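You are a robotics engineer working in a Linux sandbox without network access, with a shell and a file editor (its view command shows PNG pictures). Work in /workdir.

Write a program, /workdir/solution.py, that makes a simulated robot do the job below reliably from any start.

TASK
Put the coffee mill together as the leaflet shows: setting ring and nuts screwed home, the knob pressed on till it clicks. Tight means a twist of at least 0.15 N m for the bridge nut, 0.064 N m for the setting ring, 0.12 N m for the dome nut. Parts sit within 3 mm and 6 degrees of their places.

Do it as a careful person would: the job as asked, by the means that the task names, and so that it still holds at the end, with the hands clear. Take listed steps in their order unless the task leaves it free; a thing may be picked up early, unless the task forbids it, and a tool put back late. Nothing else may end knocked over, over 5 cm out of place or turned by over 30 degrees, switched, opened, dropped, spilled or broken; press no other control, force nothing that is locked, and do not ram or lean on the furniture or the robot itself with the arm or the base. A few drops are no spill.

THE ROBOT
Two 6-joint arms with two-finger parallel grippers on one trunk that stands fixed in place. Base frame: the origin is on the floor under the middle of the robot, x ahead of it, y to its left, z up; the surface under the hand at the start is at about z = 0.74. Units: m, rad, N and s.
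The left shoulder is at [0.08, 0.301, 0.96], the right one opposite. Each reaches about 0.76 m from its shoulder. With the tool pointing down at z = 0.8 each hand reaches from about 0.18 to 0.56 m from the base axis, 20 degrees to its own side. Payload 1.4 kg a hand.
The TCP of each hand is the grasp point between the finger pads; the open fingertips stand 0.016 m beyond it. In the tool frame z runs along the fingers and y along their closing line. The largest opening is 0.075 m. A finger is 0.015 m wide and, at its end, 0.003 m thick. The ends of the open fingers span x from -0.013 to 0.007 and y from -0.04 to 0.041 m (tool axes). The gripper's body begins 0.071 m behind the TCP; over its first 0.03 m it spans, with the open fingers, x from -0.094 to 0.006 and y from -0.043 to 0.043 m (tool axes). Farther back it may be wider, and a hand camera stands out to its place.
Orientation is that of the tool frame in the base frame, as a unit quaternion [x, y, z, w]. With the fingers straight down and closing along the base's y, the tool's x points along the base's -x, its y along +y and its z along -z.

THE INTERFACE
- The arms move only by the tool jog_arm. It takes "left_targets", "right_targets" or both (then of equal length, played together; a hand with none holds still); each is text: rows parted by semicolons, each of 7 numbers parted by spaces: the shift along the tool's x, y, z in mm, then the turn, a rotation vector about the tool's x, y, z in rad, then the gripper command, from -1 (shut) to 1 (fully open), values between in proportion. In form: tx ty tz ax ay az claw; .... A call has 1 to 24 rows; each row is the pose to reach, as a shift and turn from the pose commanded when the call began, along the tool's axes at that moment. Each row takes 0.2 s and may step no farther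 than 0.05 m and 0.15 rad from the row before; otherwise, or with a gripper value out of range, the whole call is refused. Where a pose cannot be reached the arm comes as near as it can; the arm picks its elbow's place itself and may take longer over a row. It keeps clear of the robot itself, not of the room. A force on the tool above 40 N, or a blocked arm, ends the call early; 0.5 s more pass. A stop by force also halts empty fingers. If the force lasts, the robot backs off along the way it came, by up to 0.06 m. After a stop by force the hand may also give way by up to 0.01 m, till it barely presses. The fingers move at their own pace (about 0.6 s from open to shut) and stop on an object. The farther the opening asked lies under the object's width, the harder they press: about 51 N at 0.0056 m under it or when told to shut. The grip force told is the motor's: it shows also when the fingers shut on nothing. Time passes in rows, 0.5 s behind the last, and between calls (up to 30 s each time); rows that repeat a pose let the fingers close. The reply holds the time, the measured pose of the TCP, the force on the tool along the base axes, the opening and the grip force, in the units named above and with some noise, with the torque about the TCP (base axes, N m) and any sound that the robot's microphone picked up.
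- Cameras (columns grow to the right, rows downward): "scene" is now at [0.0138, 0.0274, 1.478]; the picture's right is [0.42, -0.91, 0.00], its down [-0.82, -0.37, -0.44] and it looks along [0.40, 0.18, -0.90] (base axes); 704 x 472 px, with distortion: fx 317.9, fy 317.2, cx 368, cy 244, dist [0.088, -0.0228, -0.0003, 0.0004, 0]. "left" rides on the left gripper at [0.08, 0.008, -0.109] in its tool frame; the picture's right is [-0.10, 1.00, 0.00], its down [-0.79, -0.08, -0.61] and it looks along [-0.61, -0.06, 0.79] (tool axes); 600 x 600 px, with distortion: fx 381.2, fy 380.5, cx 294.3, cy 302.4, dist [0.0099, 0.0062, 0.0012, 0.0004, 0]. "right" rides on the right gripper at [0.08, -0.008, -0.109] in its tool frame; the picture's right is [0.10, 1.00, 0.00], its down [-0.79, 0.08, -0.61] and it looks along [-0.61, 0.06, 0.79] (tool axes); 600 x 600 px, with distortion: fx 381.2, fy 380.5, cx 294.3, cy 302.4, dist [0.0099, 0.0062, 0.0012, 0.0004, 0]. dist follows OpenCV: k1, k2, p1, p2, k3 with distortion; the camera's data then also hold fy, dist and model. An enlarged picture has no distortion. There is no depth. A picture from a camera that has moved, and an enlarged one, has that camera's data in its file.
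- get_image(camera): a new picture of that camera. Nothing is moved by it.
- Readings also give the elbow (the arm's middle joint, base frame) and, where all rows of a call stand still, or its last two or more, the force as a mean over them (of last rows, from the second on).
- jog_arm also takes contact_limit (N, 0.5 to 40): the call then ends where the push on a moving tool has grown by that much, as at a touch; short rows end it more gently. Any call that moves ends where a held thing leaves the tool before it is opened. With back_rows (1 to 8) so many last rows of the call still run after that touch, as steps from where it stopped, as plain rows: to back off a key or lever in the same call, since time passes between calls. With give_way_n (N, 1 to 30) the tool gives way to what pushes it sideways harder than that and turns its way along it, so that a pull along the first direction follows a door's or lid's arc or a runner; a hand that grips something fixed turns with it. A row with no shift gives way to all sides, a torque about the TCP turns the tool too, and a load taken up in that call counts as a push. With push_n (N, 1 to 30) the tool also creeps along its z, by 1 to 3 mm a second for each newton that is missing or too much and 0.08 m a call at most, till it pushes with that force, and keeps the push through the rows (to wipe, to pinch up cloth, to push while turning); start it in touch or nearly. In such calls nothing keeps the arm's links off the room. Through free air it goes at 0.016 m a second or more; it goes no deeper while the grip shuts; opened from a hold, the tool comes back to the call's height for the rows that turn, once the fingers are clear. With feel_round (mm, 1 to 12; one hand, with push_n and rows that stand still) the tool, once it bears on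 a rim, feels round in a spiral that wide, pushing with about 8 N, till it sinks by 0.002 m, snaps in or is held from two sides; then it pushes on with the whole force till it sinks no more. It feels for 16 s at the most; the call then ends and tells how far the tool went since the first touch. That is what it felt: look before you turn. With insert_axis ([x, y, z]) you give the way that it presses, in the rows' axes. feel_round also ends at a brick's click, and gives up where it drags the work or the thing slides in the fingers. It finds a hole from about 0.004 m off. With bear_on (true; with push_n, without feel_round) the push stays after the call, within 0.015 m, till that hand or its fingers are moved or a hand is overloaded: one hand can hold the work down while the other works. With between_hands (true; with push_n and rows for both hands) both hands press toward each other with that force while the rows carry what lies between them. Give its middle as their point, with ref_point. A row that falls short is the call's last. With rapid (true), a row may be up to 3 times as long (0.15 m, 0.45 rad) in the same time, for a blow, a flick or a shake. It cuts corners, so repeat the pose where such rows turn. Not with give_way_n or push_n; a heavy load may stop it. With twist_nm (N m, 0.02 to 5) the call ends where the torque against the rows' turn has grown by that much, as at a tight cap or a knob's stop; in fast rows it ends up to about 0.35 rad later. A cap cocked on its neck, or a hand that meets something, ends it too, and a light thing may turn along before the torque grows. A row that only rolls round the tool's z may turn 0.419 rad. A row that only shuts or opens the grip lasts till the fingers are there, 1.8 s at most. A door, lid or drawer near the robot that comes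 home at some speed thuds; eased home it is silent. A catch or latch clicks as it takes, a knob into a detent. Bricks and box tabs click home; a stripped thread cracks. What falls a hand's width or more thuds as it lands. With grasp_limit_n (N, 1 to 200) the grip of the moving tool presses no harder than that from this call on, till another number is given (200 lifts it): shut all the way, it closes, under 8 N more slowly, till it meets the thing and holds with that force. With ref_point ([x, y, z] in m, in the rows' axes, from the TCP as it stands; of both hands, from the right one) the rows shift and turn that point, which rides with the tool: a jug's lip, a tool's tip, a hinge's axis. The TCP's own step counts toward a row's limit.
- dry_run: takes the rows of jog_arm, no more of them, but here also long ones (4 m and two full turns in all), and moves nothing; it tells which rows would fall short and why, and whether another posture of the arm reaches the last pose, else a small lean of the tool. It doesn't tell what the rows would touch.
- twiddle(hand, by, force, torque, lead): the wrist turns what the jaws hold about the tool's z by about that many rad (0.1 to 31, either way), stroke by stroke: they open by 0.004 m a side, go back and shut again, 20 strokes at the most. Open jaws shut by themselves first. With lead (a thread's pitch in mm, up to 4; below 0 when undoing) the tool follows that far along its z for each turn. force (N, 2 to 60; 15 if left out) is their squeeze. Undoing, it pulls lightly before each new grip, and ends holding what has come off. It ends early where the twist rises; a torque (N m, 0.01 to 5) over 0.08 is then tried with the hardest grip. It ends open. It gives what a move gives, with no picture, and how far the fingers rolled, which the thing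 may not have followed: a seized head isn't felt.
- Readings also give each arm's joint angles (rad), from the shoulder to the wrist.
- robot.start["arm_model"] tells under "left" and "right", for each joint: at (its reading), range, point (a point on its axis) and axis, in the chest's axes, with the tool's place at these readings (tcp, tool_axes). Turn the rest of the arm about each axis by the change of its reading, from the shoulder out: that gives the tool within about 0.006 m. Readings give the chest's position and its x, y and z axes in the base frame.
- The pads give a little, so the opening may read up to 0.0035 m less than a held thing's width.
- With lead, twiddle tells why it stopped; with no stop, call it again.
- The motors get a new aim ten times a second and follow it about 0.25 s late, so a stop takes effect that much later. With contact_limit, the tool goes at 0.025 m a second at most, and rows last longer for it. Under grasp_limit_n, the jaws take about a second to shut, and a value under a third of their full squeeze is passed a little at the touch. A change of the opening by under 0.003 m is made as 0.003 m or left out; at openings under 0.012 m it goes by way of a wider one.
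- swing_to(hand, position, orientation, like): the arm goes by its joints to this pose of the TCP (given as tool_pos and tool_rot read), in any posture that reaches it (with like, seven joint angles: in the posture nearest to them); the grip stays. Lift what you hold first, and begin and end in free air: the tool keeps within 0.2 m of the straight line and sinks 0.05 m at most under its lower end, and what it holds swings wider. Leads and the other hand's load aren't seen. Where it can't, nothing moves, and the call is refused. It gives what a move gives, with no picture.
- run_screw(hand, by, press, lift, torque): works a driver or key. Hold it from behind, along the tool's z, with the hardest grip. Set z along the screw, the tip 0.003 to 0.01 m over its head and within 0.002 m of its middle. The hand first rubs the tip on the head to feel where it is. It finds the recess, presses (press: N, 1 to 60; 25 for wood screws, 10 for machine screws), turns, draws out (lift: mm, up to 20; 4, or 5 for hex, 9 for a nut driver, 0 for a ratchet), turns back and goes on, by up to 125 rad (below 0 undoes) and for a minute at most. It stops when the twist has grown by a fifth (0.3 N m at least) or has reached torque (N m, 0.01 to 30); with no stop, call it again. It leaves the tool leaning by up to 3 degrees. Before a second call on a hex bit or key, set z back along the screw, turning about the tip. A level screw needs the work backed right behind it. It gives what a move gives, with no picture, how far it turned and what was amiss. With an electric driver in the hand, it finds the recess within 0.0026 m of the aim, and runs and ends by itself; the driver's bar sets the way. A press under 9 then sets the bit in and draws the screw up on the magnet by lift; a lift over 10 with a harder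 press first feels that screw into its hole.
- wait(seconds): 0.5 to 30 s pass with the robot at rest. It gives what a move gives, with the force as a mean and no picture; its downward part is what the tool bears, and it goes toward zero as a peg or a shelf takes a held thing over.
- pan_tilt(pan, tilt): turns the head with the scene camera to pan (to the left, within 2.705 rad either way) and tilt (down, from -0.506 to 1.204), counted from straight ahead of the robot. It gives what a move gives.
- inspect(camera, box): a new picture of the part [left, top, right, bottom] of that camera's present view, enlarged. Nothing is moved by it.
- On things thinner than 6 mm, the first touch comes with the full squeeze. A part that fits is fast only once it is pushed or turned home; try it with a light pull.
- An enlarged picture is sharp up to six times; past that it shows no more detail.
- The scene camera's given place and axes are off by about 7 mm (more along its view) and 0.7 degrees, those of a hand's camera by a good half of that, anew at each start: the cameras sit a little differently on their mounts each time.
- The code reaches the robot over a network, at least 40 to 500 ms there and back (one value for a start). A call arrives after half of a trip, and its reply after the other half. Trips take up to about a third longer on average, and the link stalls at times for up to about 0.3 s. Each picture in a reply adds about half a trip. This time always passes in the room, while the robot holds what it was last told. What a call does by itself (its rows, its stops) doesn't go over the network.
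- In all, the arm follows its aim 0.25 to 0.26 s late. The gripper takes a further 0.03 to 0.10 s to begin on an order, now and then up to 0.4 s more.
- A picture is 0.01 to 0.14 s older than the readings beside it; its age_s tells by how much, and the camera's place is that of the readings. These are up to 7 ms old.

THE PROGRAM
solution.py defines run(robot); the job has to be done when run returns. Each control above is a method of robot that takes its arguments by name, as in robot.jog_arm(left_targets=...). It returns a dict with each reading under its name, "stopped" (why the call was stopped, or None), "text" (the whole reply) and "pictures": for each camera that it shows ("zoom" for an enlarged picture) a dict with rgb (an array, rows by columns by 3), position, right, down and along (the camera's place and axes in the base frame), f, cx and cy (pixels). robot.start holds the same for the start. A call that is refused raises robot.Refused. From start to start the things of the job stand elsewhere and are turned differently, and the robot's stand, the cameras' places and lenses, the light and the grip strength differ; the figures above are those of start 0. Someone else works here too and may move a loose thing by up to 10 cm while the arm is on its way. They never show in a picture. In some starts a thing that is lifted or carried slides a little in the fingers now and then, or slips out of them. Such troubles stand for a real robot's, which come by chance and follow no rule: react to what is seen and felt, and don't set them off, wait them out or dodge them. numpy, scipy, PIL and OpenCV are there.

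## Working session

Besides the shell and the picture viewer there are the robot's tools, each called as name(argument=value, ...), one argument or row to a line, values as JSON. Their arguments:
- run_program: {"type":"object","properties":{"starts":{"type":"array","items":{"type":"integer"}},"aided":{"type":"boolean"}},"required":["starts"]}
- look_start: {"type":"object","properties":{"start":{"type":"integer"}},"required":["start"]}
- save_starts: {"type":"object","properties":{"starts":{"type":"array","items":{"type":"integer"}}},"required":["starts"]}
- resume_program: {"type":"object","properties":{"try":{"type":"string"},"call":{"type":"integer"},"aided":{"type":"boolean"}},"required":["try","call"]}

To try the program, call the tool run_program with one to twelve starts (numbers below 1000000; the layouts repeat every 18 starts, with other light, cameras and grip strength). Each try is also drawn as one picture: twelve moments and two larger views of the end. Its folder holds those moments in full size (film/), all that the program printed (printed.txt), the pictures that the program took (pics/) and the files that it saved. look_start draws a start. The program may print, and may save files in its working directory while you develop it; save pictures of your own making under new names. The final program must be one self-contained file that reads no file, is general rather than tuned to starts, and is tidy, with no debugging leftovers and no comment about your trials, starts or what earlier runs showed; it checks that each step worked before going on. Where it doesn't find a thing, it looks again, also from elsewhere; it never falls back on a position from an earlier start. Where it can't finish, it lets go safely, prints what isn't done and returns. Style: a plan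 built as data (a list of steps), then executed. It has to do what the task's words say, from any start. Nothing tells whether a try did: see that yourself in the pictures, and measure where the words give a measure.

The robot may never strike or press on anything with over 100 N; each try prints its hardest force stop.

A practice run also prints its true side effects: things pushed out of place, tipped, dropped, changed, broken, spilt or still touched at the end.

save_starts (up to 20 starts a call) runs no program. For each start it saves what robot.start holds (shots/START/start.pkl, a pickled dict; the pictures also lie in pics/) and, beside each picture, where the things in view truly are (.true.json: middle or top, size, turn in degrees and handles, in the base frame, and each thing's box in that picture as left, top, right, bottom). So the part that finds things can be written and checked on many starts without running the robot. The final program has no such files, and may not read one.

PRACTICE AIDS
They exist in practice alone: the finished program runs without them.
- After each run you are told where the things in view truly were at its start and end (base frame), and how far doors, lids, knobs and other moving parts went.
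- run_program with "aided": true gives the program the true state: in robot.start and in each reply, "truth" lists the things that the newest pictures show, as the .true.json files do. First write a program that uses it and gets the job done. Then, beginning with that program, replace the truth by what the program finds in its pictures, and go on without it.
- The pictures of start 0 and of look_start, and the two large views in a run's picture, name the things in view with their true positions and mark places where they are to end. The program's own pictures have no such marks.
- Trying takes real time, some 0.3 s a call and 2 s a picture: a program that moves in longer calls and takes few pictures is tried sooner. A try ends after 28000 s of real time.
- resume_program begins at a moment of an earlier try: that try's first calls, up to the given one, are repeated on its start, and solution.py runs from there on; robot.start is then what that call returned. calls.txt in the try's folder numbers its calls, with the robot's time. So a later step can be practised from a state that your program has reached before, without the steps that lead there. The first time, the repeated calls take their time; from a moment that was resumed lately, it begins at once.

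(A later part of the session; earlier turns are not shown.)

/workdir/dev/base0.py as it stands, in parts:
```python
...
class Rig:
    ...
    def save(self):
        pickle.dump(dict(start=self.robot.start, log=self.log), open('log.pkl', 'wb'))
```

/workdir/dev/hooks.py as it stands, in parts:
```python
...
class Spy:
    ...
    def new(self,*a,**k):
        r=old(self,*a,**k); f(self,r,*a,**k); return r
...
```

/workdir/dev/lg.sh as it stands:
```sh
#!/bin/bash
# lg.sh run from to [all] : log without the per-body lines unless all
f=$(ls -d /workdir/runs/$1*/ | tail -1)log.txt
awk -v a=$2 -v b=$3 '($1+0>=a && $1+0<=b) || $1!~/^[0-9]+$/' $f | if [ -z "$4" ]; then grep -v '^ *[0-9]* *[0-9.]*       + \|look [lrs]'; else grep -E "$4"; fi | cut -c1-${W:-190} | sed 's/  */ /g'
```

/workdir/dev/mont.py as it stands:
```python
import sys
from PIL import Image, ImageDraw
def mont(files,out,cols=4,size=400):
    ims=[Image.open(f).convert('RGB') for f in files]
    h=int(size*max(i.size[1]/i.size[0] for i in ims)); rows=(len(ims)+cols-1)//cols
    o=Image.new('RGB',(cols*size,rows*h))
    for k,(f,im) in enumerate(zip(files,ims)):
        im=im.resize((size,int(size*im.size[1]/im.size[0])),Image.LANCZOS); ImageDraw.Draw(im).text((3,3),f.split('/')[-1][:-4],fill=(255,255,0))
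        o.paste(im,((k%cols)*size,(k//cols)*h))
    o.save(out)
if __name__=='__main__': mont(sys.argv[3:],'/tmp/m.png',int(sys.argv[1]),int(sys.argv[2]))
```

```bash
cd /workdir && cat src/72_search.py; sed -n 95,184p src/30_view.py
```

```text
# ---------------------------------------------------------------- finding things in a picture

# The materials' colours (see hues) less that of the table, and how much they vary.
COLOURS = {'table': ((0, 0, 0), (0.035, 0.04, 0.25)), 'pine': ((-0.11, -0.02, 0.1), (0.03, 0.04, 0.25)),
           'paper': ((-0.21, -0.31, 0.25), (0.05, 0.06, 0.25)), 'black': ((-0.2, -0.33, -0.75), (0.06, 0.08, 0.35)),
           'brass': ((0.12, 0.7, -0.4), (0.13, 0.27, 0.5)), 'copper': ((0.32, 0.27, -0.3), (0.1, 0.15, 0.4)),
           'oak': ((0.08, 0.08, -0.55), (0.05, 0.07, 0.33)), 'red': ((0.67, -0.26, -0.64), (0.14, 0.08, 0.35)),
           'steel': ((-0.13, -0.2, -0.1), (0.1, 0.15, 0.5)), 'walnut': ((0.14, -0.02, -0.95), (0.1, 0.15, 0.45))}
# The part of the room in which things are looked for: least and greatest x and y.
WORKPLACE = np.array([(0.13, -0.55), (0.74, 0.8)])


def first(item):
    return item[0]


def hues(rgb):
    """The logarithms of red over green, of green over blue, and of green."""
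    return cv2.transform(np.log(rgb.astype(np.float32) + 6), np.array([(1.0, -1, 0), (0, 1, -1), (0, 1, 0)]))


def density(colours, material):
    mean, deviations = np.float32(COLOURS[material])
    return np.exp(-0.5 * (((colours - mean) / deviations) ** 2).sum(-1)) / deviations.prod()


class Palette:
    """A small copy of a view: how much each pixel looks like each material, and which pixels are not yet explained."""

    def __init__(self, world, view, blinds):
        self.world, self.view = world, view
        zoom = view.f * max(-view.T[2, 2], 0.5) / (view.T[2, 3] - TABLE)
        self.scale = min(1.0, 500 / zoom)
        self.zoom = zoom * self.scale
        small = cv2.resize(view.rgb, None, fx=self.scale, fy=self.scale, interpolation=cv2.INTER_AREA)
        self.free = cv2.erode(np.uint8(small.any(-1)), np.ones((3, 3)))
        self.cover(blinds + [(body.shape, body.T) for body in world.known() if body.kind not in BOARDS])
        colours = hues(small)
        colours -= self.cast(colours) if self.free.any() else 0
        densities = {material: density(colours, material) for material in COLOURS}
        wood = densities['table'] + densities['pine']
        self.likeness = {material: d / (wood + d * (material != 'pine') + 3) for material, d in densities.items()}
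        top = cv2.morphologyEx(np.uint8(wood > 150), cv2.MORPH_OPEN, np.ones((9, 9)))
        if top.any():
            cv2.fillConvexPoly(top, cv2.convexHull(cv2.findNonZero(top)), 1)
            self.free &= cv2.dilate(top, np.ones((13, 13)))
        xx, xy, yy = gradients(np.log(np.float32(small) + 25))
        self.edginess = np.dstack([xx, xy, yy]) * ((xx + yy) / ((xx + yy) ** 2 + 0.13 ** 4))[..., None]

    def cover(self, solids):
        """Nothing else is to be found where these solids show."""
        for shape, T in solids:
            tris = apply(inv(self.view.T) @ T, shape.tris)
            for tri in np.clip(self.view.pixels(tris[tris[..., 2].min(1) > 0.005]) * self.scale, -5000, 5000):
                cv2.fillConvexPoly(self.free, np.int32(np.rint(tri)), 0)

    def cast(self, colours):
        """The table's colour in this light."""
        rows, columns = (each[::7] for each in np.nonzero(self.free))
        ground = self.view.on_level(np.c_[columns, rows] / self.scale, TABLE)
        outward = (np.abs(ground[:, :2] - WORKPLACE.mean(0)) / np.ptp(WORKPLACE, axis=0)).max(1)
        middle = np.argsort(outward)[:max((outward < 0.5).sum() // 2, 50)]
        seen = colours[rows[middle], columns[middle]]
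        pine = 0.02 + 0.96 * (self.world.floor(ground[middle]) > TABLE) if all(self.world[b].known for b in BOARDS) else 0.5
        return max((np.median(seen, 0) + (redder, 0, 0) for redder in np.arange(-0.04, 0.14, 0.01)), key=lambda cast:
                   np.log(pine * density(seen - cast, 'pine') + (1 - pine) * density(seen - cast, 'table') + 30).sum())

    def likely_pixels(self, body):
        """Where a body's colours gather and, unless it is large, edges run all ways."""
        shape = body.shape

        def gathered(values):
            return cv2.GaussianBlur(np.float32(values), (0, 0), np.sqrt(shape.area.sum()) * self.zoom / 6.5)

        score = gathered(self.free * np.max([self.likeness[material] for material in set(shape.paint)], 0))
        if body.kind not in FACING:
            xx, xy, yy = gathered(self.edginess * cv2.erode(self.free, np.ones((5, 5)))[..., None]).transpose(2, 0, 1)
            score = (score + 0.05) * (xx + yy - np.hypot(xx - yy, 2 * xy))
        peaks = [at for at in summits(score, 4 if shape.radius > 0.07 else 8) if score[at] > score.max() / 20]
        if body.kind in BOARDS:
            peaks = sorted(peaks[:2], key=lambda at: at[1], reverse=body.kind == 'right board')[:1]
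        return (np.reshape(peaks, (-1, 2))[:, ::-1] + 0.5) / self.scale - 0.5

    def tint(self, shape, T):
        """How well the picture's colours go with a shape at T, from 0 to 1."""
        points, which = apply(T, shape.skin[0]), shape.skin[1]
        facing = np.maximum((unit(self.view.T[:3, 3] - points) * (shape.normals[which] @ T[:3, :3].T)).sum(1), 0)
        pixels = self.view.project(points)
        columns, rows = np.clip((pixels + 0.5) * self.scale, 0, np.array(self.free.shape[::-1]) - 1).astype(int).T
        like = sum(self.likeness[material][rows, columns] * (shape.paint[which] == material) for material in set(shape.paint))
        shown = facing * self.view.within(pixels) * self.free[rows, columns]
        return float(like @ shown / max(shown.sum(), 0.6 * facing.sum()))


@dataclasses.dataclass
class Rest:
    """A way in which a shape may lie; by how much its height and tilt may differ from that, and how unusual it is."""
    shape: Shape
    middle: np.ndarray
    turn: np.ndarray
    rise: float
    tilt: float
    odd: float

    @property
    def T(self):
        return shift(*self.middle) @ self.turn @ shift(*-self.shape.centre)

    def doubt(self, aside):
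        return about_point(apply(self.turn, self.shape.centre), (aside, aside, self.rise), (self.tilt, self.tilt, 0.2))


Find = collections.namedtuple('Find', 'merit fit rest')


class Search:
    """Finds things in a view. Colour suggests where to look; the outline tells what lies there, and how."""

    def __init__(self, eyes, view, by_colour=True):
        self.eyes, self.world, self.view, self.blinds = eyes, eyes.world, view, eyes.blinds(view)
        self.palette = Palette(self.world, view, self.blinds) if by_colour else None

    def tint(self, shape, T):
        return self.palette.tint(shape, T) if self.palette else 1.0

    def rests(self, body, pixel):
        """The ways in which a body may lie with its middle at a pixel."""
        world, view, shape = self.world, self.view, body.shape
        spot = view.on_level(pixel, TABLE + BOARD / 2 + min(shape.centre[2], 0.02))
        ring = level(circle(shape.radius + 0.004, 16), 0) * (shape.radius < 0.1)
        floors = world.floor(spot + ring)
        downhill = (floors.max() - floors) @ ring
        fixtures = [apply(world[name].T, world[name].cloud) for name in BOARDS if world[name].known and body.kind in ON_RESTS]
        spot = view.on_level(pixel, TABLE + BOARD + REST + shape.centre[2])
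        raised = any(np.linalg.norm((points - spot)[:, :2], axis=1).min() < 0.6 * shape.radius for points in fixtures)
        for T, leaning, odd in postures(body.kind, downhill):
            height = -apply(T, shape.corners - shape.centre)[:, 2].min()
            floor = TABLE if leaning else world.floor(view.on_level([pixel], TABLE + BOARD + height))[0] + REST * raised
            tilt = 0.12 if norm(downhill) or abs(T[2, 2]) < 0.9 else 0.04 if body.kind in ON_RESTS else 0.01
            yield Rest(shape, view.on_level(pixel, floor + height), T, 0.005 if norm(downhill) else 0.0007, tilt, odd)

    def guesses(self, body, pixel, reach):
        """Each rest near a pixel, slid to where its outline lies best on the picture's edges, with a score."""
        view, shape, found = self.view, body.shape, []
        rests = list(self.rests(body, pixel))
        size = shape.radius * view.f / max(apply(inv(view.T), rests[0].middle)[2], 0.05)
        scale = min(1.0, (36 if shape.radius > 0.05 else 22) / size)
        edges = EdgeMap(view, pixel - 2 * size, pixel + 2 * size, scale)
        span = int(reach * size * scale) + 1
        for rest in rests:
            trace = Trace(view, shape, inv(view.T) @ rest.T, (), 60)
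            if len(trace.points) > 15:
                score = edges.slide(trace.pixels, trace.normals, (span, span))
                at = np.unravel_index(score.argmax(), score.shape)
                rest.middle = view.on_level(pixel + (np.array(at[::-1]) - span) / scale, rest.middle[2])
                found.append((score[at] + 0.3 * min(self.tint(shape, rest.T), 0.6) - rest.odd, rest, 1.6 / scale))
        return sorted(found, key=first, reverse=True)

    def best(self, body, pixels):
        """The best find of a body near any of the pixels."""
        view, shape, belief, camera = self.view, body.shape, self.world.belief, self.eyes.camera(self.view)
        others, axes = self.eyes.in_the_way(view, body, self.blinds), twice(view.T[:3, :3].T)

        def fitted(rest, start, width):
            frame = belief.fixed(rest.T).seen_from(camera)
            fit = Fit(view, shape, start, frame.T, axes @ rest.doubt(0.02) @ axes.T + belief.doubt(frame), others, width)
            colour = min(1.0, 0.25 + 5 * shape.radius + 1.6 * self.tint(shape, view.T @ fit.T))
            return Find((fit.merit() - rest.odd) * colour, fit, rest)

        rough = sorted((guess for pixel in pixels for guess in self.guesses(body, pixel, 0.8)[:1]), key=first, reverse=True)
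        finds = [fitted(rest, inv(view.T) @ rest.T, width) for score, near, _ in rough[:3] if score > rough[0][0] - 0.15
                 for _, rest, width in self.guesses(body, view.project(near.middle), 0.25)[:6]]
        best = max(finds, key=first, default=Find(0.0, None, None))
        if best.merit > 0.2:
            starts, width = likely_starts(view, best.fit.trace, axes @ best.rest.doubt(0.1 * shape.radius) @ axes.T / 6)
            best = max([best] + [fitted(best.rest, start, width) for start in starts], key=first)
        return best

    def find(self, body):
        """Look for a body all over the view, and learn its pose if it is there."""
        find = self.best(body, self.palette.likely_pixels(body))
        if find.merit > (0.36 if body.shape.radius > 0.04 else 0.45):
            self.adopt(body, find)
            self.palette.cover([] if body.kind in BOARDS else [(body.shape, body.T)])

    def adopt(self, body, find):
        before = self.world.belief.values.get(body.name, pose())
        body.put(find.rest.T, find.rest.doubt(0.02))
        self.world.belief.learn(body.frame().seen_from(self.eyes.camera(self.view)).J, find.fit.information, find.fit.pull)
        self.world.keep_above_floor(body)
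        if body.kind == 'case' and body.local[:3, 0] @ before[:3, 0] < 0:
            body.respin(np.pi)
        self.view.T = self.eyes.camera(self.view).T
        meet = plane[front][j] / np.minimum((d[i] * shape.normals[front][j]).sum(1), -1e-9)
        out[near[i[meet < depth[near[i]] - slack]]] = True
    return out


def outline(view, shape, T, others=(), count=200):
    """Points on the visible edges of a shape at T (camera's frame), in the shape's own frame.

    Returns the points, the edge each is on, and whether it lies on a silhouette."""
    eye = -T[:3, :3].T @ T[:3, 3]
    facing = np.einsum('ijk,ik->ij', shape.sides, eye - shape.ends[:, 0]) > 0
    rim = facing[:, 0] != facing[:, 1]
    edges = np.flatnonzero(rim | shape.crease & facing[:, 0])
    ends = apply(T, shape.ends[edges])
    edges, ends = edges[ends[:, :, 2].max(1) > 0.02], ends[ends[:, :, 2].max(1) > 0.02]
    seen = np.clip(view.pixels(ends), -view.size, 2 * view.size)
    length = np.linalg.norm(seen[:, 1] - seen[:, 0], axis=1)
    total = np.cumsum(length)
    if not len(edges) or total[-1] < 8:
        return np.zeros((0, 3)), np.zeros(0, int), np.zeros(0, bool)
    marks = np.arange(1.0, total[-1], max(2.0, total[-1] / (count * 8)))
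    k = np.searchsorted(total, marks)
    part = ((total[k] - marks) / length[k])[:, None]
    edges = edges[k]
    points = shape.ends[edges, 0] * part + shape.ends[edges, 1] * (1 - part)
    there = apply(T, points)
    keep = np.flatnonzero((there[:, 2] > 0.02) & view.within(view.pixels(there)))
    if len(keep) > 1.5 * count:
        keep = keep[np.linspace(0, len(keep) - 1, int(1.5 * count)).astype(int)]
    keep = keep[~hidden(there[keep], [(shape, T), *others])]
    return points[keep], edges[keep], rim[edges[keep]]


def edge_normals(view, shape, T, points, edges):
    way = unit(shape.ends[edges, 1] - shape.ends[edges, 0])
    along = unit(view.pixels(apply(T, points + way * 1e-4)) - view.pixels(apply(T, points)))
    return np.c_[-along[:, 1], along[:, 0]]


def peaks(contrast, count=4):
    """Offsets and strengths of the sharpest edges in each row of a contrast table."""
    left, middle, right = contrast[:, :-2], contrast[:, 1:-1], contrast[:, 2:]
    strength = np.where((middle > left) & (middle >= right), middle, 0)
    best = np.argsort(-strength, 1)[:, :count]
    left, middle, right, strength = (np.take_along_axis(v, best, 1) for v in (left, middle, right, strength))
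    offset = best + 1 - (contrast.shape[1] - 1) / 2 + 0.5 * (left - right) / np.minimum(left - 2 * middle + right, -1e-6)
    return np.where(strength > 0, offset, 1e3), strength ** 2 / (strength ** 2 + 0.07 ** 2)


def gradients(tone):
    """The products xx, xy and yy of a picture's gradients, with hue weighted as in colour_change."""
    mix = np.vstack([np.full(3, 1 / 3), np.sqrt(2) * (np.eye(3) - 1 / 3)]).astype(np.float32)
    gx, gy = (cv2.transform(cv2.Sobel(tone, cv2.CV_32F, *d, scale=0.25), mix) for d in ((1, 0), (0, 1)))
    return [np.einsum('ijk,ijk->ij', a, b) for a, b in ((gx, gx), (gx, gy), (gy, gy))]


class EdgeMap:
    """Edge strength in a part of a picture by direction, tolerant to a pixel or two, for sliding outlines over it."""

    WAYS = 8

    def __init__(self, view, low, high, scale):
        margin = 10 / scale
        self.corner = np.clip(low - margin, 0, view.size - 2 * margin).astype(int)
        far = np.clip(high + margin, self.corner + 2 * margin, view.size).astype(int)
        self.scale = scale
        tone = cv2.resize(view.tone[self.corner[1]:far[1], self.corner[0]:far[0]], None, fx=scale, fy=scale,
                          interpolation=cv2.INTER_AREA)
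        xx, xy, yy = gradients(tone)
        whole = xx + yy + 1e-9
        power = whole / (whole + 0.07 ** 2)
        self.maps = []
        for a in np.arange(self.WAYS) * np.pi / self.WAYS:
            c, s = float(np.cos(a)), float(np.sin(a))
            share = (c * c * xx + 2 * c * s * xy + s * s * yy) / whole
            share *= share
            strength = cv2.GaussianBlur(cv2.dilate(power * share * share, np.ones((3, 3), np.uint8)), (0, 0), 1.2)
            self.maps.append(strength - 0.6 * cv2.blur(strength, (15, 15)))

    def slide(self, pixels, normals, reach):
        """Mean edge strength under an outline for each shift of up to reach (x, y) of this map's pixels."""
        height, width = self.maps[0].shape
        rx, ry = reach
        total = np.zeros((2 * ry + 1, 2 * rx + 1), np.float32)
        ways = np.rint(np.arctan2(normals[:, 1], normals[:, 0]) / np.pi * self.WAYS).astype(int) % self.WAYS
        for (x, y), way in zip(np.rint((pixels - self.corner + 0.5) * self.scale - 0.5).astype(int).tolist(), ways.tolist()):
            x0, x1, y0, y1 = max(x - rx, 0), min(x + rx + 1, width), max(y - ry, 0), min(y + ry + 1, height)
            if x0 < x1 and y0 < y1:
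                total[y0 - y + ry:y1 - y + ry, x0 - x + rx:x1 - x + rx] += self.maps[way][y0:y1, x0:x1]
        return total / max(len(pixels), 1)
```

```bash
cd /workdir && W=170 dev/lg.sh 035_start139 0 520 'TROUB|took|ROUTE|PUT|CONF|LIFT|SITES|FACED|jog_arm' | head -90
```

```text
 48 81.0 FACED err -4 -5 0 tilt 0/0 yaw 0
 48 81.0 SITES [0.47 0.1 ] -105 24.6 best [0.43 0.11] -90 8.1 97 2.6s
 48 81.0 ROUTE case left lean 10 direct [-0.34 0.78 1.29 0.9 -0.01 -0.08] 0.1s
 56 103.1 CONFIRM case True err -3 -5 1 tilt 0/0 yaw 0
 70 119.3 took case 0.0116 49.7 [ 1.6 -0. -1.1 0. 0.2 0. ]
 72 121.1 LIFTED case [ 1.4 0.8 0.4 -0.6 0.1 -0.1] Mz 0.01 F [-0.7 -0.3 -8. ] lead [ 2. -32. -21. 1. -1. 2.] open 0.0116 49.8
 81 134.4 CONFIRM case True err -1 -6 1 tilt 0/0 yaw 0
 81 134.4 PUT
 81 134.4 SITES [0.42 0.11] -90 19.4 best [0.43 0.11] -90 8.1 97 2.8s
 81 134.4 ROUTE case left lean 0 direct [-0.32 0.71 1.44 1. 0. -0.32] 0.1s
 85 142.6 CONFIRM case True err -1 -6 1 tilt 0/0 yaw -0
 96 155.8 took case 0.0116 49.7 [-0.2 0. -0.5 -0. -0.2 0. ]
 98 157.7 LIFTED case [-0.2 0.4 0.1 -0.4 -0.1 0.1] Mz -0.02 F [ 0.8 0.7 -7.5] lead [ 2. -24. -25. 4. -4. 1.] open 0.0116 49.8
 107 168.8 CONFIRM case True err -0 -6 1 tilt 0/0 yaw 0
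 107 168.8 PUT
 107 168.8 SITES [0.43 0.11] -90 19.6 best [0.43 0.11] -90 8.0 97 2.6s
 107 168.8 ROUTE case left lean 0 direct [-0.31 0.71 1.43 1. 0. -0.32] 0.1s
 111 174.7 CONFIRM case True err -0 -6 1 tilt 0/0 yaw 0
 119 184.7 took case 0.0116 49.5 [ 1.6 0. -0.5 -0. 0.3 -0. ]
 121 186.5 LIFTED case [ 1.1 0.5 0. -0.5 0.2 -0.1] Mz 0.02 F [ 0.6 0.1 -8.7] lead [ -1. -28. -22. 6. 0. -1.] open 0.0116 50.0
 130 197.4 CONFIRM case True err -1 -5 1 tilt 0/0 yaw 0
 130 197.4 PUT
 130 197.4 ROUTE drawer left lean 42 [0.55 0.51 0.75] [0.49 1.02 1.14 0.46 0.55 0.54] 0.5s
 134 205.7 CONFIRM drawer True err 3 -6 0 tilt 8/8 yaw -1
 144 218.1 took drawer 0.0075 39.9 [ 2. -0.1 0.1 0. 0.3 -0. ]
 146 219.9 LIFTED drawer [ 1.8 -0. 0.6 0.2 0.4 0.2] Mz -0.03 F [ 3.4 2.3 -3.3] lead [ -2. -20. -21. 12. -2. -3.] open 0.0075 40.2
 155 234.5 CONFIRM drawer True err 5 -6 -0 tilt 0/0 yaw -1
 155 234.5 PUT
 155 234.5 ROUTE drawer left lean 10 direct [0.23 1. 1.08 0.89 0.04 0.22] 0.1s
 159 241.2 CONFIRM drawer True err 5 -6 -0 tilt 0/0 yaw -1
 174 257.9 took drawer 0.0075 39.8 [-1.6 -0. -0.6 0. -0.3 0. ]
 176 259.8 LIFTED drawer [-1.9 -0.2 -0.5 0.2 -0.3 0.3] Mz 0.02 F [-0.4 -0.3 -2.9] lead [ 1. -14. -27. 15. -3. 4.] open 0.0075 39.7
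 178 270.8 jog_arm {'stopped': 'stopped in row 8 (left hand): the held thing left the tool; the commanded pose is now the measured one', 'stopped in row 8 (left hand)
 179 272.1 TROUBLE the left arm was stopped on its way
 179 272.1 TROUBLE the drawer has slipped out of the fingers
 239 385.9 TROUBLE the drawer is nowhere to be seen
 263 395.4 ROUTE drawer left lean 10 direct [0.27 0.93 1.18 1.11 0.16 0.43] 0.4s
 267 413.6 CONFIRM drawer True err 6 -3 -0 tilt 10/10 yaw -0
 275 423.5 took drawer 0.0075 41.5 [-0.8 0. -0.9 -0. -0.3 0. ]
 277 425.4 LIFTED drawer [-1.2 -0.1 -0.9 0.1 -0.3 0.4] Mz 0.01 F [-0.3 0.4 -2.9] lead [ -2. -26. -4. 1. 3. -2.] open 0.0075 41.1
 317 493.3 ROUTE ring burr left lean 39 [ 0.39 -0.04 0.75] [ 0.02 1.01 1.25 0.24 -0.27 -0.34] 1.4s
 322 505.1 CONFIRM ring burr True err 5 -6 -1 tilt 1/0
 331 516.7 took ring burr 0.0428 37.0 [ 1.5 0. -0.2 -0. -0.1 0. ]
 333 518.5 LIFTED ring burr [ 1.1 0.2 -0.5 -0.6 0.7 0.5] Mz 0.0 F [ 0.2 0.7 -4. ] lead [ 2. -22. -13. 4. 3. -0.] open 0.0428 36.4
 343 535.6 CONFIRM ring burr True err 3 -4 0 tilt 0/0
 343 535.6 PUT
 343 535.6 ROUTE ring burr left lean 0 direct [-0.9 0.96 1.24 0.95 0. 1.72] 0.8s
 348 545.7 CONFIRM ring burr True err 2 -4 0 tilt 0/0
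 357 556.1 took ring burr 0.0432 38.7 [ 0.1 0. -0.9 0. -0.1 0. ]
 359 557.9 LIFTED ring burr [ 0.7 0.1 -0.9 -0.3 0.7 -0. ] Mz -0.02 F [-0.2 -0.1 -2.1] lead [ 0. -26. -1. -5. -0. 1.] open 0.0432 38.9
 383 592.0 ROUTE spindle left lean 18 [0.56 0.45 0.76] [-0.36 0.33 2.45 0.16 -0.25 -0.89] 1.9s
 388 603.3 CONFIRM spindle True err 5 -4 0 tilt 99/99
 403 620.8 took spindle 0.0068 43.4 [ 1.7 0. 0.6 -0. 0.4 0. ]
 405 622.8 LIFTED spindle [ 0.8 -0.3 0.4 0. 0.8 0.3] Mz -0.01 F [-0.4 -0.6 -3.8] lead [ 3. -14. -8. 2. -3. -1.] open 0.0068 44.0
 415 639.5 CONFIRM spindle True err 7 -6 0 tilt 97/97
 415 639.5 PUT
 415 639.5 ROUTE spindle left lean 27 [ 0.46 -0.11 0.76] [0.35 0.74 1.71 0.25 0.18 0.37] 1.9s
 419 646.6 CONFIRM spindle True err 7 -6 -0 tilt 97/97
 428 657.9 took spindle 0.0071 42.5 [ 0.9 -0. 0.4 0. 0.1 0. ]
 430 659.7 LIFTED spindle [ 1.4 -0.2 0.6 0. 0.1 0.1] Mz 0.0 F [-0.6 -0.2 -3.3] lead [ -1. -24. -4. -1. 3. -3.] open 0.0071 42.4
 440 678.8 CONFIRM spindle True err 4 -6 -1 tilt 98/97
 440 678.8 PUT
 440 678.8 ROUTE spindle right lean 2 [ 0.46 -0.11 0.76] [ 0.45 0.87 1.46 0.83 -0.04 1.23] 2.3s
 448 700.0 CONFIRM spindle True err 2 -4 0 tilt 97/97
 458 711.8 took spindle 0.0071 41.6 [-0.4 -0. -0.3 0. 0.2 0. ]
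 460 713.6 LIFTED spindle [ 0.5 -0.3 -1.4 0. -1.3 0.2] Mz -0.03 F [-3.7 -1.1 -3. ] lead [ 0. -24. -4. 2. -4. 2.] open 0.0071 41.6
 469 724.5 CONFIRM spindle True err 3 -5 1 tilt 97/97
 469 724.5 PUT
 469 724.5 ROUTE spindle right lean 7 [ 0.47 -0.07 0.76] [0.51 0.8 1.56 0.75 0.11 1.3 ] 1.8s
 473 730.4 CONFIRM spindle True err 3 -5 0 tilt 96/97
 487 746.7 took spindle 0.0071 41.5 [-0.9 0. -0.2 -0. 0. -0. ]
 489 748.5 LIFTED spindle [-0.9 0.6 0.1 -0. -0.5 -0.5] Mz 0.05 F [ 2.9 1.6 -3.4] lead [ -1. -27. 0. -3. -3. 2.] open 0.0071 41.1
 498 761.4 CONFIRM spindle True err 3 -4 -1 tilt 97/97
 498 761.4 PUT
 498 761.4 ROUTE spindle right lean 7 [ 0.46 -0.11 0.76] [0.54 0.83 1.51 0.69 0.07 0.54] 2.6s
 502 767.8 CONFIRM spindle True err 3 -4 -1 tilt 97/97
 512 779.6 took spindle 0.0071 41.0 [ 0.6 -0. 0.4 -0. 0.3 0. ]
 514 781.4 LIFTED spindle [ 0.7 0.3 0.4 -0. 0.3 -0.2] Mz 0.02 F [-0.2 0.4 -3.6] lead [ 0. -21. -10. 8. 3. -3.] open 0.0071 41.4
 reply = self.call('jog_arm', **{arm.hand + '_targets': text}, **options)
```

```bash
cd /workdir && cd runs/035_start139/ov && ls | head -5 | tr '\n' ' '; python3 /workdir/dev/mont.py 1 1400 0028.jpg; cd /workdir; grep -n "DONE\|FOUND" runs/035_start139/log.txt | head -30 | cut -c1-150
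```

```text
0001.jpg 0002.jpg 0029.jpg 0033.jpg 0034.jpg 5:   9   15.0 FOUND leaflet 0.95 [0.8  0.21 0.87] 
8:  29   15.0 FOUND right board 0.65 [ 0.49 -0.16  0.75] err -15 -10 -0 tilt 0/0 yaw 0
10:  29   15.0 FOUND left board 0.54 [0.52 0.38 0.75] err -15 -10 1 tilt 1/0 yaw 1
12:  29   15.0 FOUND case 0.78 [0.46 0.1  0.8 ] err -12 -9 -1 tilt 0/0 yaw -180
14:  29   15.0 FOUND drawer 0.61 [0.6  0.53 0.77] err -13 -9 -1 tilt 8/8 yaw -0
16:  29   15.0 FOUND bridge 0.87 [0.45 0.33 0.76] err -13 -8 -0 tilt 0/0 yaw -179
18:  29   15.0 FOUND crank 0.85 [ 0.5  -0.18  0.77] err -12 -8 0 tilt 0/0 yaw 0
20:  29   15.0 FOUND spindle 0.44 [0.3  0.21 0.75] err -13 -10 2 tilt 98/99
22:  29   15.0 FOUND funnel 0.6 [0.41 0.5  0.77] err -13 -9 -1 tilt 0/0
24:  29   15.0 FOUND ring burr 0.64 [0.63 0.34 0.76] err -13 -9 -0 tilt 0/0
26:  29   15.0 FOUND knob 0.74 [ 0.39 -0.17  0.76] err -13 -8 1 tilt 77/76
28:  29   15.0 FOUND setting ring 0.74 [ 0.63 -0.24  0.76] err -14 -8 2 tilt 1/0
30:  29   15.0 FOUND thrust washer 0.75 [ 0.58 -0.14  0.76] err -13 -8 -0 tilt 1/0
32:  29   15.0 FOUND bush 0.74 [ 0.63 -0.05  0.76] err -13 -8 -0 tilt 1/0
34:  29   15.0 FOUND lock washer 0.85 [ 0.5  -0.07  0.76] err -12 -8 -0 tilt 1/0
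36:  29   15.0 FOUND dome nut 0.57 [ 0.58 -0.31  0.75] err -12 -8 -0 tilt 96/86
38:  29   15.0 FOUND bridge nut 1 0.74 [0.39 0.41 0.76] err -13 -9 0 tilt 0/0
40:  29   15.0 FOUND bridge nut 2 0.72 [0.56 0.24 0.75] err -14 -9 1 tilt 48/45
382: 203  278.9 FOUND spindle 0.41 [0.32 0.21 0.75] err 2 -6 3 tilt 98/99
451: 233  371.8 FOUND dome nut 0.57 [ 0.58 -0.31  0.76] err -10 -7 8 tilt 95/86
467: 239  385.9 FOUND thrust washer 0.75 [ 0.6  -0.14  0.76] err 2 -4 -0 tilt 0/0
489: 263  395.4 FOUND drawer 0.72 [0.49 0.43 0.78] err 7 -2 -1 tilt 10/10 yaw -0
491: 263  395.4 FOUND funnel 0.66 [0.42 0.52 0.77] err 7 -2 -1 tilt 0/0
581: 308  478.5 DONE slide drawer [26.79  0.04  0.02] [([0.376, 0.119, 0.772], -90.0, 0)]
593: 317  493.3 DONE shut drawer [ 1.46 -0.01  0.13] [([0.402, 0.12, 0.772], -91.0, 0)]
721: 383  592.0 DONE lower ring burr [0.12 0.17 0.02] [([0.426, 0.12, 0.811], 66.0, 0)]
1465: 733 1091.1 FOUND spindle 0.7 [ 0.42 -0.07  0.76] err 4 -6 -1 tilt 97/97
2004:1054 1470.6 FOUND spindle 0.45 [ 0.41 -0.08  0.76] err 2 -4 1 tilt 96/97
2006:1054 1470.6 FOUND funnel 0.62 [0.42 0.52 0.77] err 6 -3 -1 tilt 0/0
2281:1219 1701.1 FOUND spindle 0.56 [0.51 0.45 0.76] err 4 -4 1 tilt 96/97Traceback (most recent call last):
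  File "/workdir/dev/mont.py", line 11, in <module>
    if __name__=='__main__': mont(sys.argv[3:],'/tmp/m.png',int(sys.argv[1]),int(sys.argv[2]))
                             ~~~~^^^^^^^^^^^^^^^^^^^^^^^^^^^^^^^^^^^^^^^^^^^^^^^^^^^^^^^^^^^^^
  File "/workdir/dev/mont.py", line 4, in mont
    ims=[Image.open(f).convert('RGB') for f in files]
         ~~~~~~~~~~^^^
    fp = builtins.open(filename, "rb")
FileNotFoundError: [Errno 2] No such file or directory: '0028.jpg'
```

View /tmp/m.png

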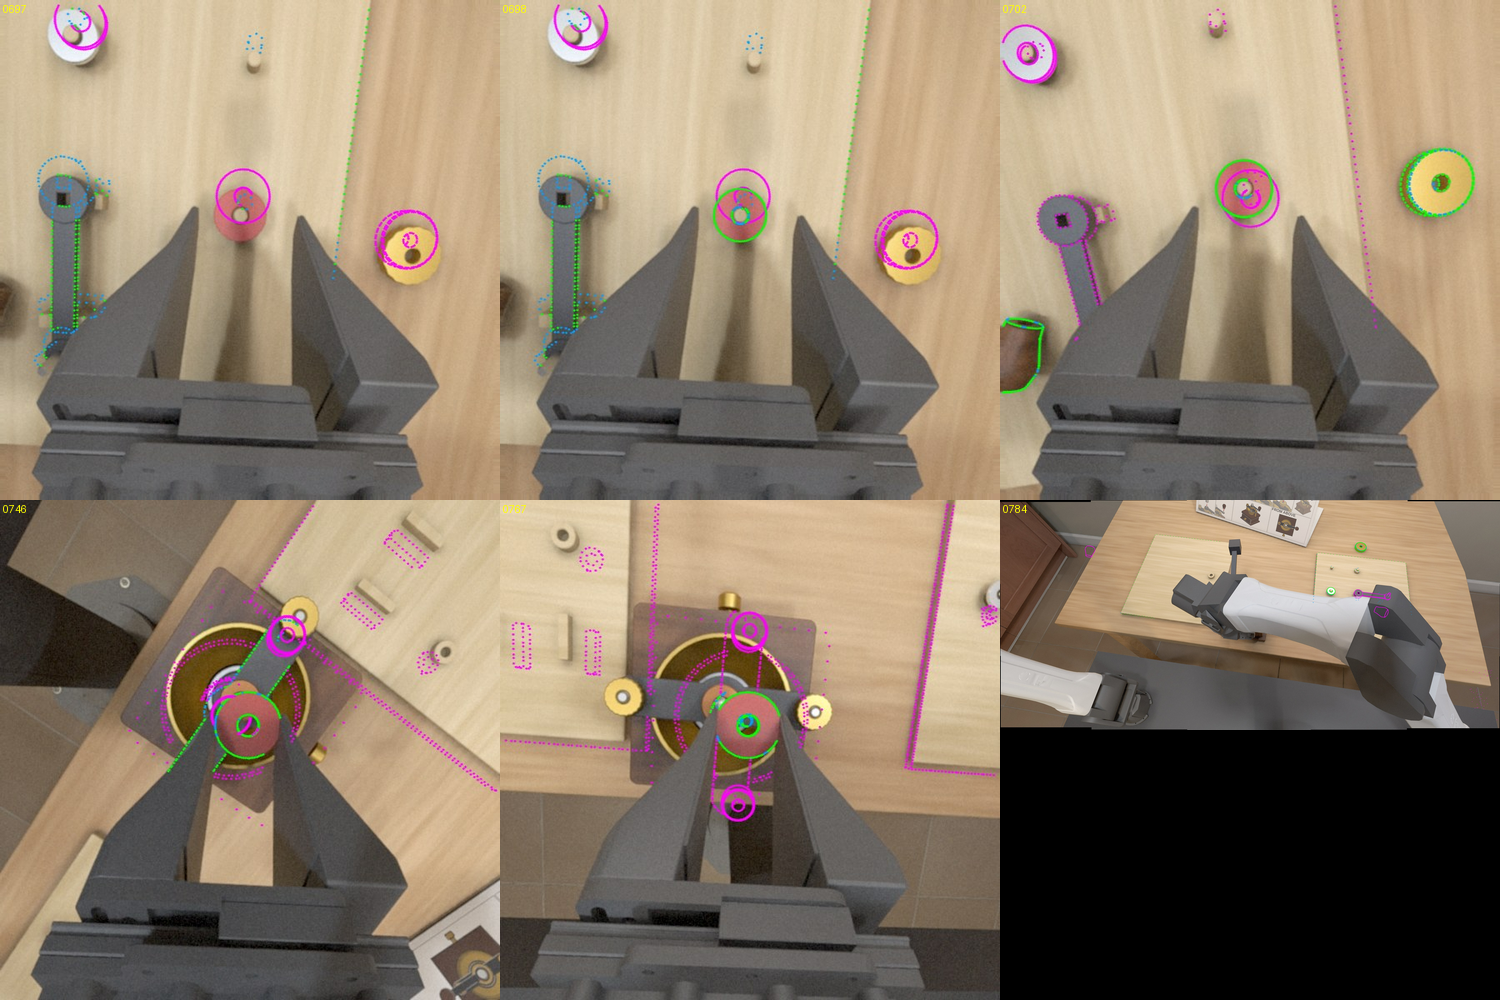

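```bash
cd /workdir && python3 - <<'E'
from PIL import Image
ims=[Image.open(f'runs/035_start{s}/ov/{n}.jpg') for s,n in((139,'0029'),(138,'0028'))]
ims=[im.resize((1000,int(1000*im.size[1]/im.size[0]))) for im in ims]
m=Image.new('RGB',(1000,sum(i.size[1] for i in ims))); y=0
for i in ims: m.paste(i,(0,y)); y+=i.size[1]
m.save('/tmp/m.png')
E
```

```text
(no output)
```

View /tmp/m.png

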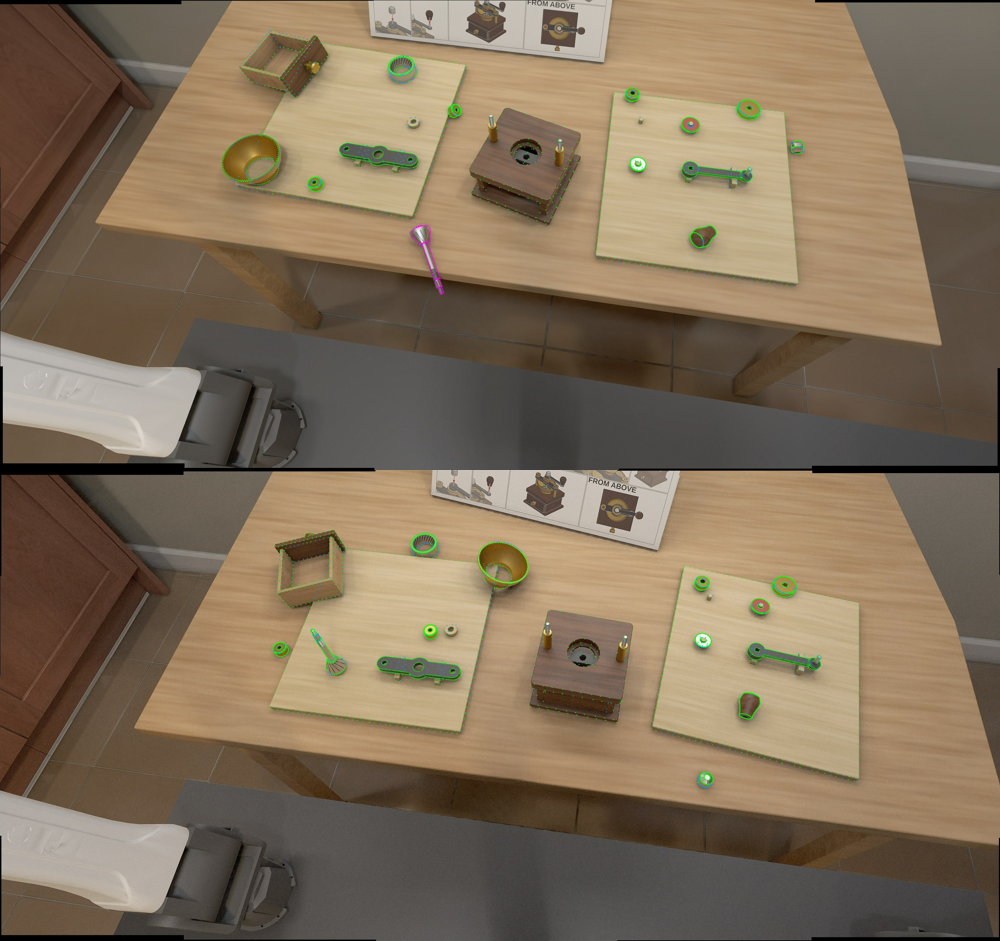

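```bash
cd /workdir && for s in 136 142 144 138; do echo == $s; n=$(grep "not sit right" runs/035_start$s/log.txt | head -1 | awk '{print $1}'); W=150 dev/lg.sh 035_start$s $((n-40)) $((n+45)) 'TROUB|LINED|PASS|BLOCK|LETGO|[+-] setting|took|VIEW' | tail -32 | awk '!/\+ setting/ || prev ~ /LETGO|VIEW/ {print} {prev=$0}' | head -20; done
```

```text
== 136
 763 1032.6 LINED setting ring [ 0.3 0.4 0.8 0. 0.2 -0. ] z 158.2
 765 1035.0 PASSED 156.5 [ 0.9 -0. 7.4 -0.5 -0.3 0. ] Mz -0.04 F [0.5 0.7 0.1] lead [ 2. 3. 11. -11. 7. 10.] open 0.0347 34.4
 775 1041.8 LINED setting ring [ 0.5 0.1 0.1 0.2 -0.3 -0. ] z 149.4
 776 1044.2 PASSED 147 [-0.7 -1.6 6.8 -0.1 -0.2 0. ] Mz 0.04 F [0.4 0.4 0.7] lead [-0. 8. 7. -3. -6. 2.] open 0.0347 35.3
 780 1049.7 LETGO
 781 1049.7 + setting ring n233 q0.57 s 1.5 mv [-0.2 0.4 -2.7 0.6 -0.2 -0.1] err 1.3 -2.0 1.9 tilt 0.3/0
 781 1049.7 VIEW left [0.36 0.15 0.88] False [-0.88 0.15 2.12 0.82 -0.49 1.8 ]
 781 1049.7 VIEW left [0.36 0.15 0.88] False [-0.88 0.15 2.12 0.82 -0.49 1.8 ]
 781 1049.7 VIEW left [0.36 0.15 0.88] False [-0.88 0.15 2.12 0.82 -0.49 1.8 ]
 781 1049.7 TROUBLE the setting ring does not sit right
 797 1066.7 took setting ring 0.0347 34.7 [-0.2 -0. -0.5 -0. 0.1 0. ]
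 812 1085.3 LINED setting ring [ 0.5 0.1 0.5 0.1 -0.5 0. ] z 158.5
 814 1088.2 PASSED 156.5 [-0.1 -0.4 4. -0.1 0.1 -0. ] Mz -0.03 F [ 1.5 -0.1 -0.3] lead [ -1. -4. 11. -10. -2. -5.] open 0.0347 35.1
== 142
 773 1306.5 LINED setting ring [ 0.3 0. 0.2 0. -0.2 -0. ] z 149.3
 774 1309.2 PASSED 147 [ 0.5 0.1 4.4 -0.1 -0.1 0. ] Mz -0.01 F [-0.3 -0.3 1.2] lead [-3. 16. 6. -6. -3. -3.] open 0.035 35.3
 778 1315.3 LETGO
 779 1315.3 + setting ring n227 q0.47 s 4.2 mv [ 0.2 1. -4.6 -0.8 0.2 0. ] err -4.7 3.7 3.1 tilt 0.4/0
 779 1315.3 VIEW right [0.34 0.09 0.88] False [ 0.71 0.67 1.27 1.09 -0.36 1.74]
 779 1315.3 VIEW right [0.34 0.09 0.88] False [ 0.71 0.67 1.27 1.09 -0.36 1.74]
 779 1315.3 VIEW right [0.34 0.09 0.88] False [ 0.71 0.67 1.27 1.09 -0.36 1.74]
 779 1315.3 TROUBLE the setting ring does not sit right
 794 1343.3 took setting ring 0.035 33.3 [-1. 0. 0.3 -0. -0.3 0. ]
 804 1357.1 LINED setting ring [-0.4 -0.1 0.1 -0.4 0.1 -0. ] z 158.9
 806 1360.6 PASSED 156.5 [ 0.3 0.3 5.9 -0.3 -0.1 0. ] Mz 0.02 F [-0.6 -0.6 1.9] lead [ 3. 9. 9. -8. 8. 4.] open 0.035 33.8
 812 1363.4 LINED setting ring [-0.4 -0.5 -0.1 -0.4 0.2 -0. ] z 149.6
 813 1367.5 PASSED 147 [ 0.9 0.1 7.4 -0.3 -0.1 0. ] Mz 0.06 F [ 0.5 -0.9 0.4] lead [ 3. 9. 4. -2. 8. 3.] open 0.035 34.0
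 817 1373.0 LETGO
 818 1373.0 + setting ring n217 q0.52 s 6.0 mv [ 1. 0.6 -0.7 0.5 -0.4 -0.2] err -4.0 4.1 0.3 tilt 0.4/0
== 144
 821 1255.3 PASSED 156.5 [ 0.3 -2. 7.5 -0.4 -0.4 0. ] Mz 0.04 F [ 0.1 -1.6 1.2] lead [ 1. 8. 3. -4. 5. 0.] open 0.034 39.3
 828 1260.6 LINED setting ring [ 0.1 -0.3 1. -0.4 0.3 -0. ] z 148.5
 829 1263.2 PASSED 147 [ 0.4 -0.2 5.2 -0.2 -0. 0. ] Mz 0.03 F [ 0.6 -0.5 1.4] lead [ 2. 13. 6. -6. 8. 3.] open 0.034 40.2
 833 1269.4 LETGO
 834 1269.4 + setting ring n229 q0.54 s 3.9 mv [ 0.6 0.6 -2.6 -0.6 0.1 0.1] err -13.8 -0.0 1.7 tilt 0.4/0
 834 1269.4 VIEW left [0.34 0.17 0.88] False [-0.85 0.15 2.02 0.96 -0.38 1.45]
 834 1269.4 VIEW left [0.34 0.17 0.88] False [-0.85 0.15 2.02 0.96 -0.38 1.45]
 834 1269.4 VIEW left [0.34 0.17 0.88] False [-0.85 0.15 2.02 0.96 -0.38 1.45]
 834 1269.4 TROUBLE the setting ring does not sit right
 849 1287.1 took setting ring 0.0342 39.5 [ 0.5 -0. -0.8 0.1 -0. -0. ]
 862 1301.4 LINED setting ring [-0. 0.6 0.1 0.2 0.1 -0. ] z 158.9
 864 1304.5 PASSED 156.5 [ 0.4 -1.7 6. -0.2 -0.2 0. ] Mz 0.02 F [ 0.5 -0.6 0.3] lead [-0. 12. 6. -5. -5. 3.] open 0.034 38.3
 871 1309.9 LINED setting ring [-0.2 -0.2 1.1 0.1 -0. -0. ] z 148.4
 872 1312.4 PASSED 147 [ 0.9 0.5 4.8 -0.1 -0.5 0. ] Mz 0.01 F [0.5 0.3 0.2] lead [ -1. 6. 16. -18. 3. 1.] open 0.034 38.2
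 876 1317.8 LETGO
 877 1317.8 + setting ring n217 q0.54 s 1.9 mv [ 0. -0. -1.2 -0.7 0.2 0.1] err -14.0 0.1 -0.1 tilt 0.6/0
== 138
 904 1314.0 LINED setting ring [ 0.2 -0.3 0.3 0.3 0. 0. ] z 158.7
 906 1317.3 PASSED 156.5 [ 0.4 -0.2 4.8 0.2 0.1 0. ] Mz -0.02 F [-0.1 0.5 0.4] lead [ -6. 10. 15. -13. -8. -6.] open 0.0348 36.2
 915 1324.0 LINED setting ring [-0.3 -0.3 1. 0.1 0.2 0. ] z 148.5
 916 1326.4 PASSED 147 [ 1.1 -0.2 6.6 0. 0.1 0. ] Mz 0.07 F [0.9 0.7 0.7] lead [ 2. 16. -1. 2. -9. 0.] open 0.0348 35.9
 920 1332.1 LETGO
 921 1332.1 + setting ring n228 q0.51 s 2.7 mv [ 0. 0.6 -3.4 -0.5 -0.2 -0.1] err 3.2 1.9 2.4 tilt 0.5/0
 921 1332.1 VIEW right [0.35 0.08 0.88] False [ 0.65 0.68 1.27 1.14 -0.4 1.79]
 921 1332.1 VIEW right [0.35 0.08 0.88] False [ 0.65 0.68 1.27 1.14 -0.4 1.79]
 921 1332.1 VIEW right [0.35 0.08 0.88] False [ 0.65 0.68 1.27 1.14 -0.4 1.79]
 921 1332.1 TROUBLE the setting ring does not sit right
 937 1359.7 took setting ring 0.0348 34.9 [-0.5 -0. -1.6 0. -0.1 0. ]
 957 1382.3 LINED setting ring [ 0.1 -0.4 0.5 -0.6 -0.2 0. ] z 158.5
 959 1385.4 PASSED 156.5 [ 2.1 -1. 7.9 -0.3 -0.5 0. ] Mz 0.05 F [ 2.5 -3.4 -0.7] lead [ -3. -15. 3. -6. 2. -4.] open 0.0348 35.0
 966 1390.6 LINED setting ring [ 0.1 -0.5 0.5 -0.5 0. -0. ] z 149.0
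```

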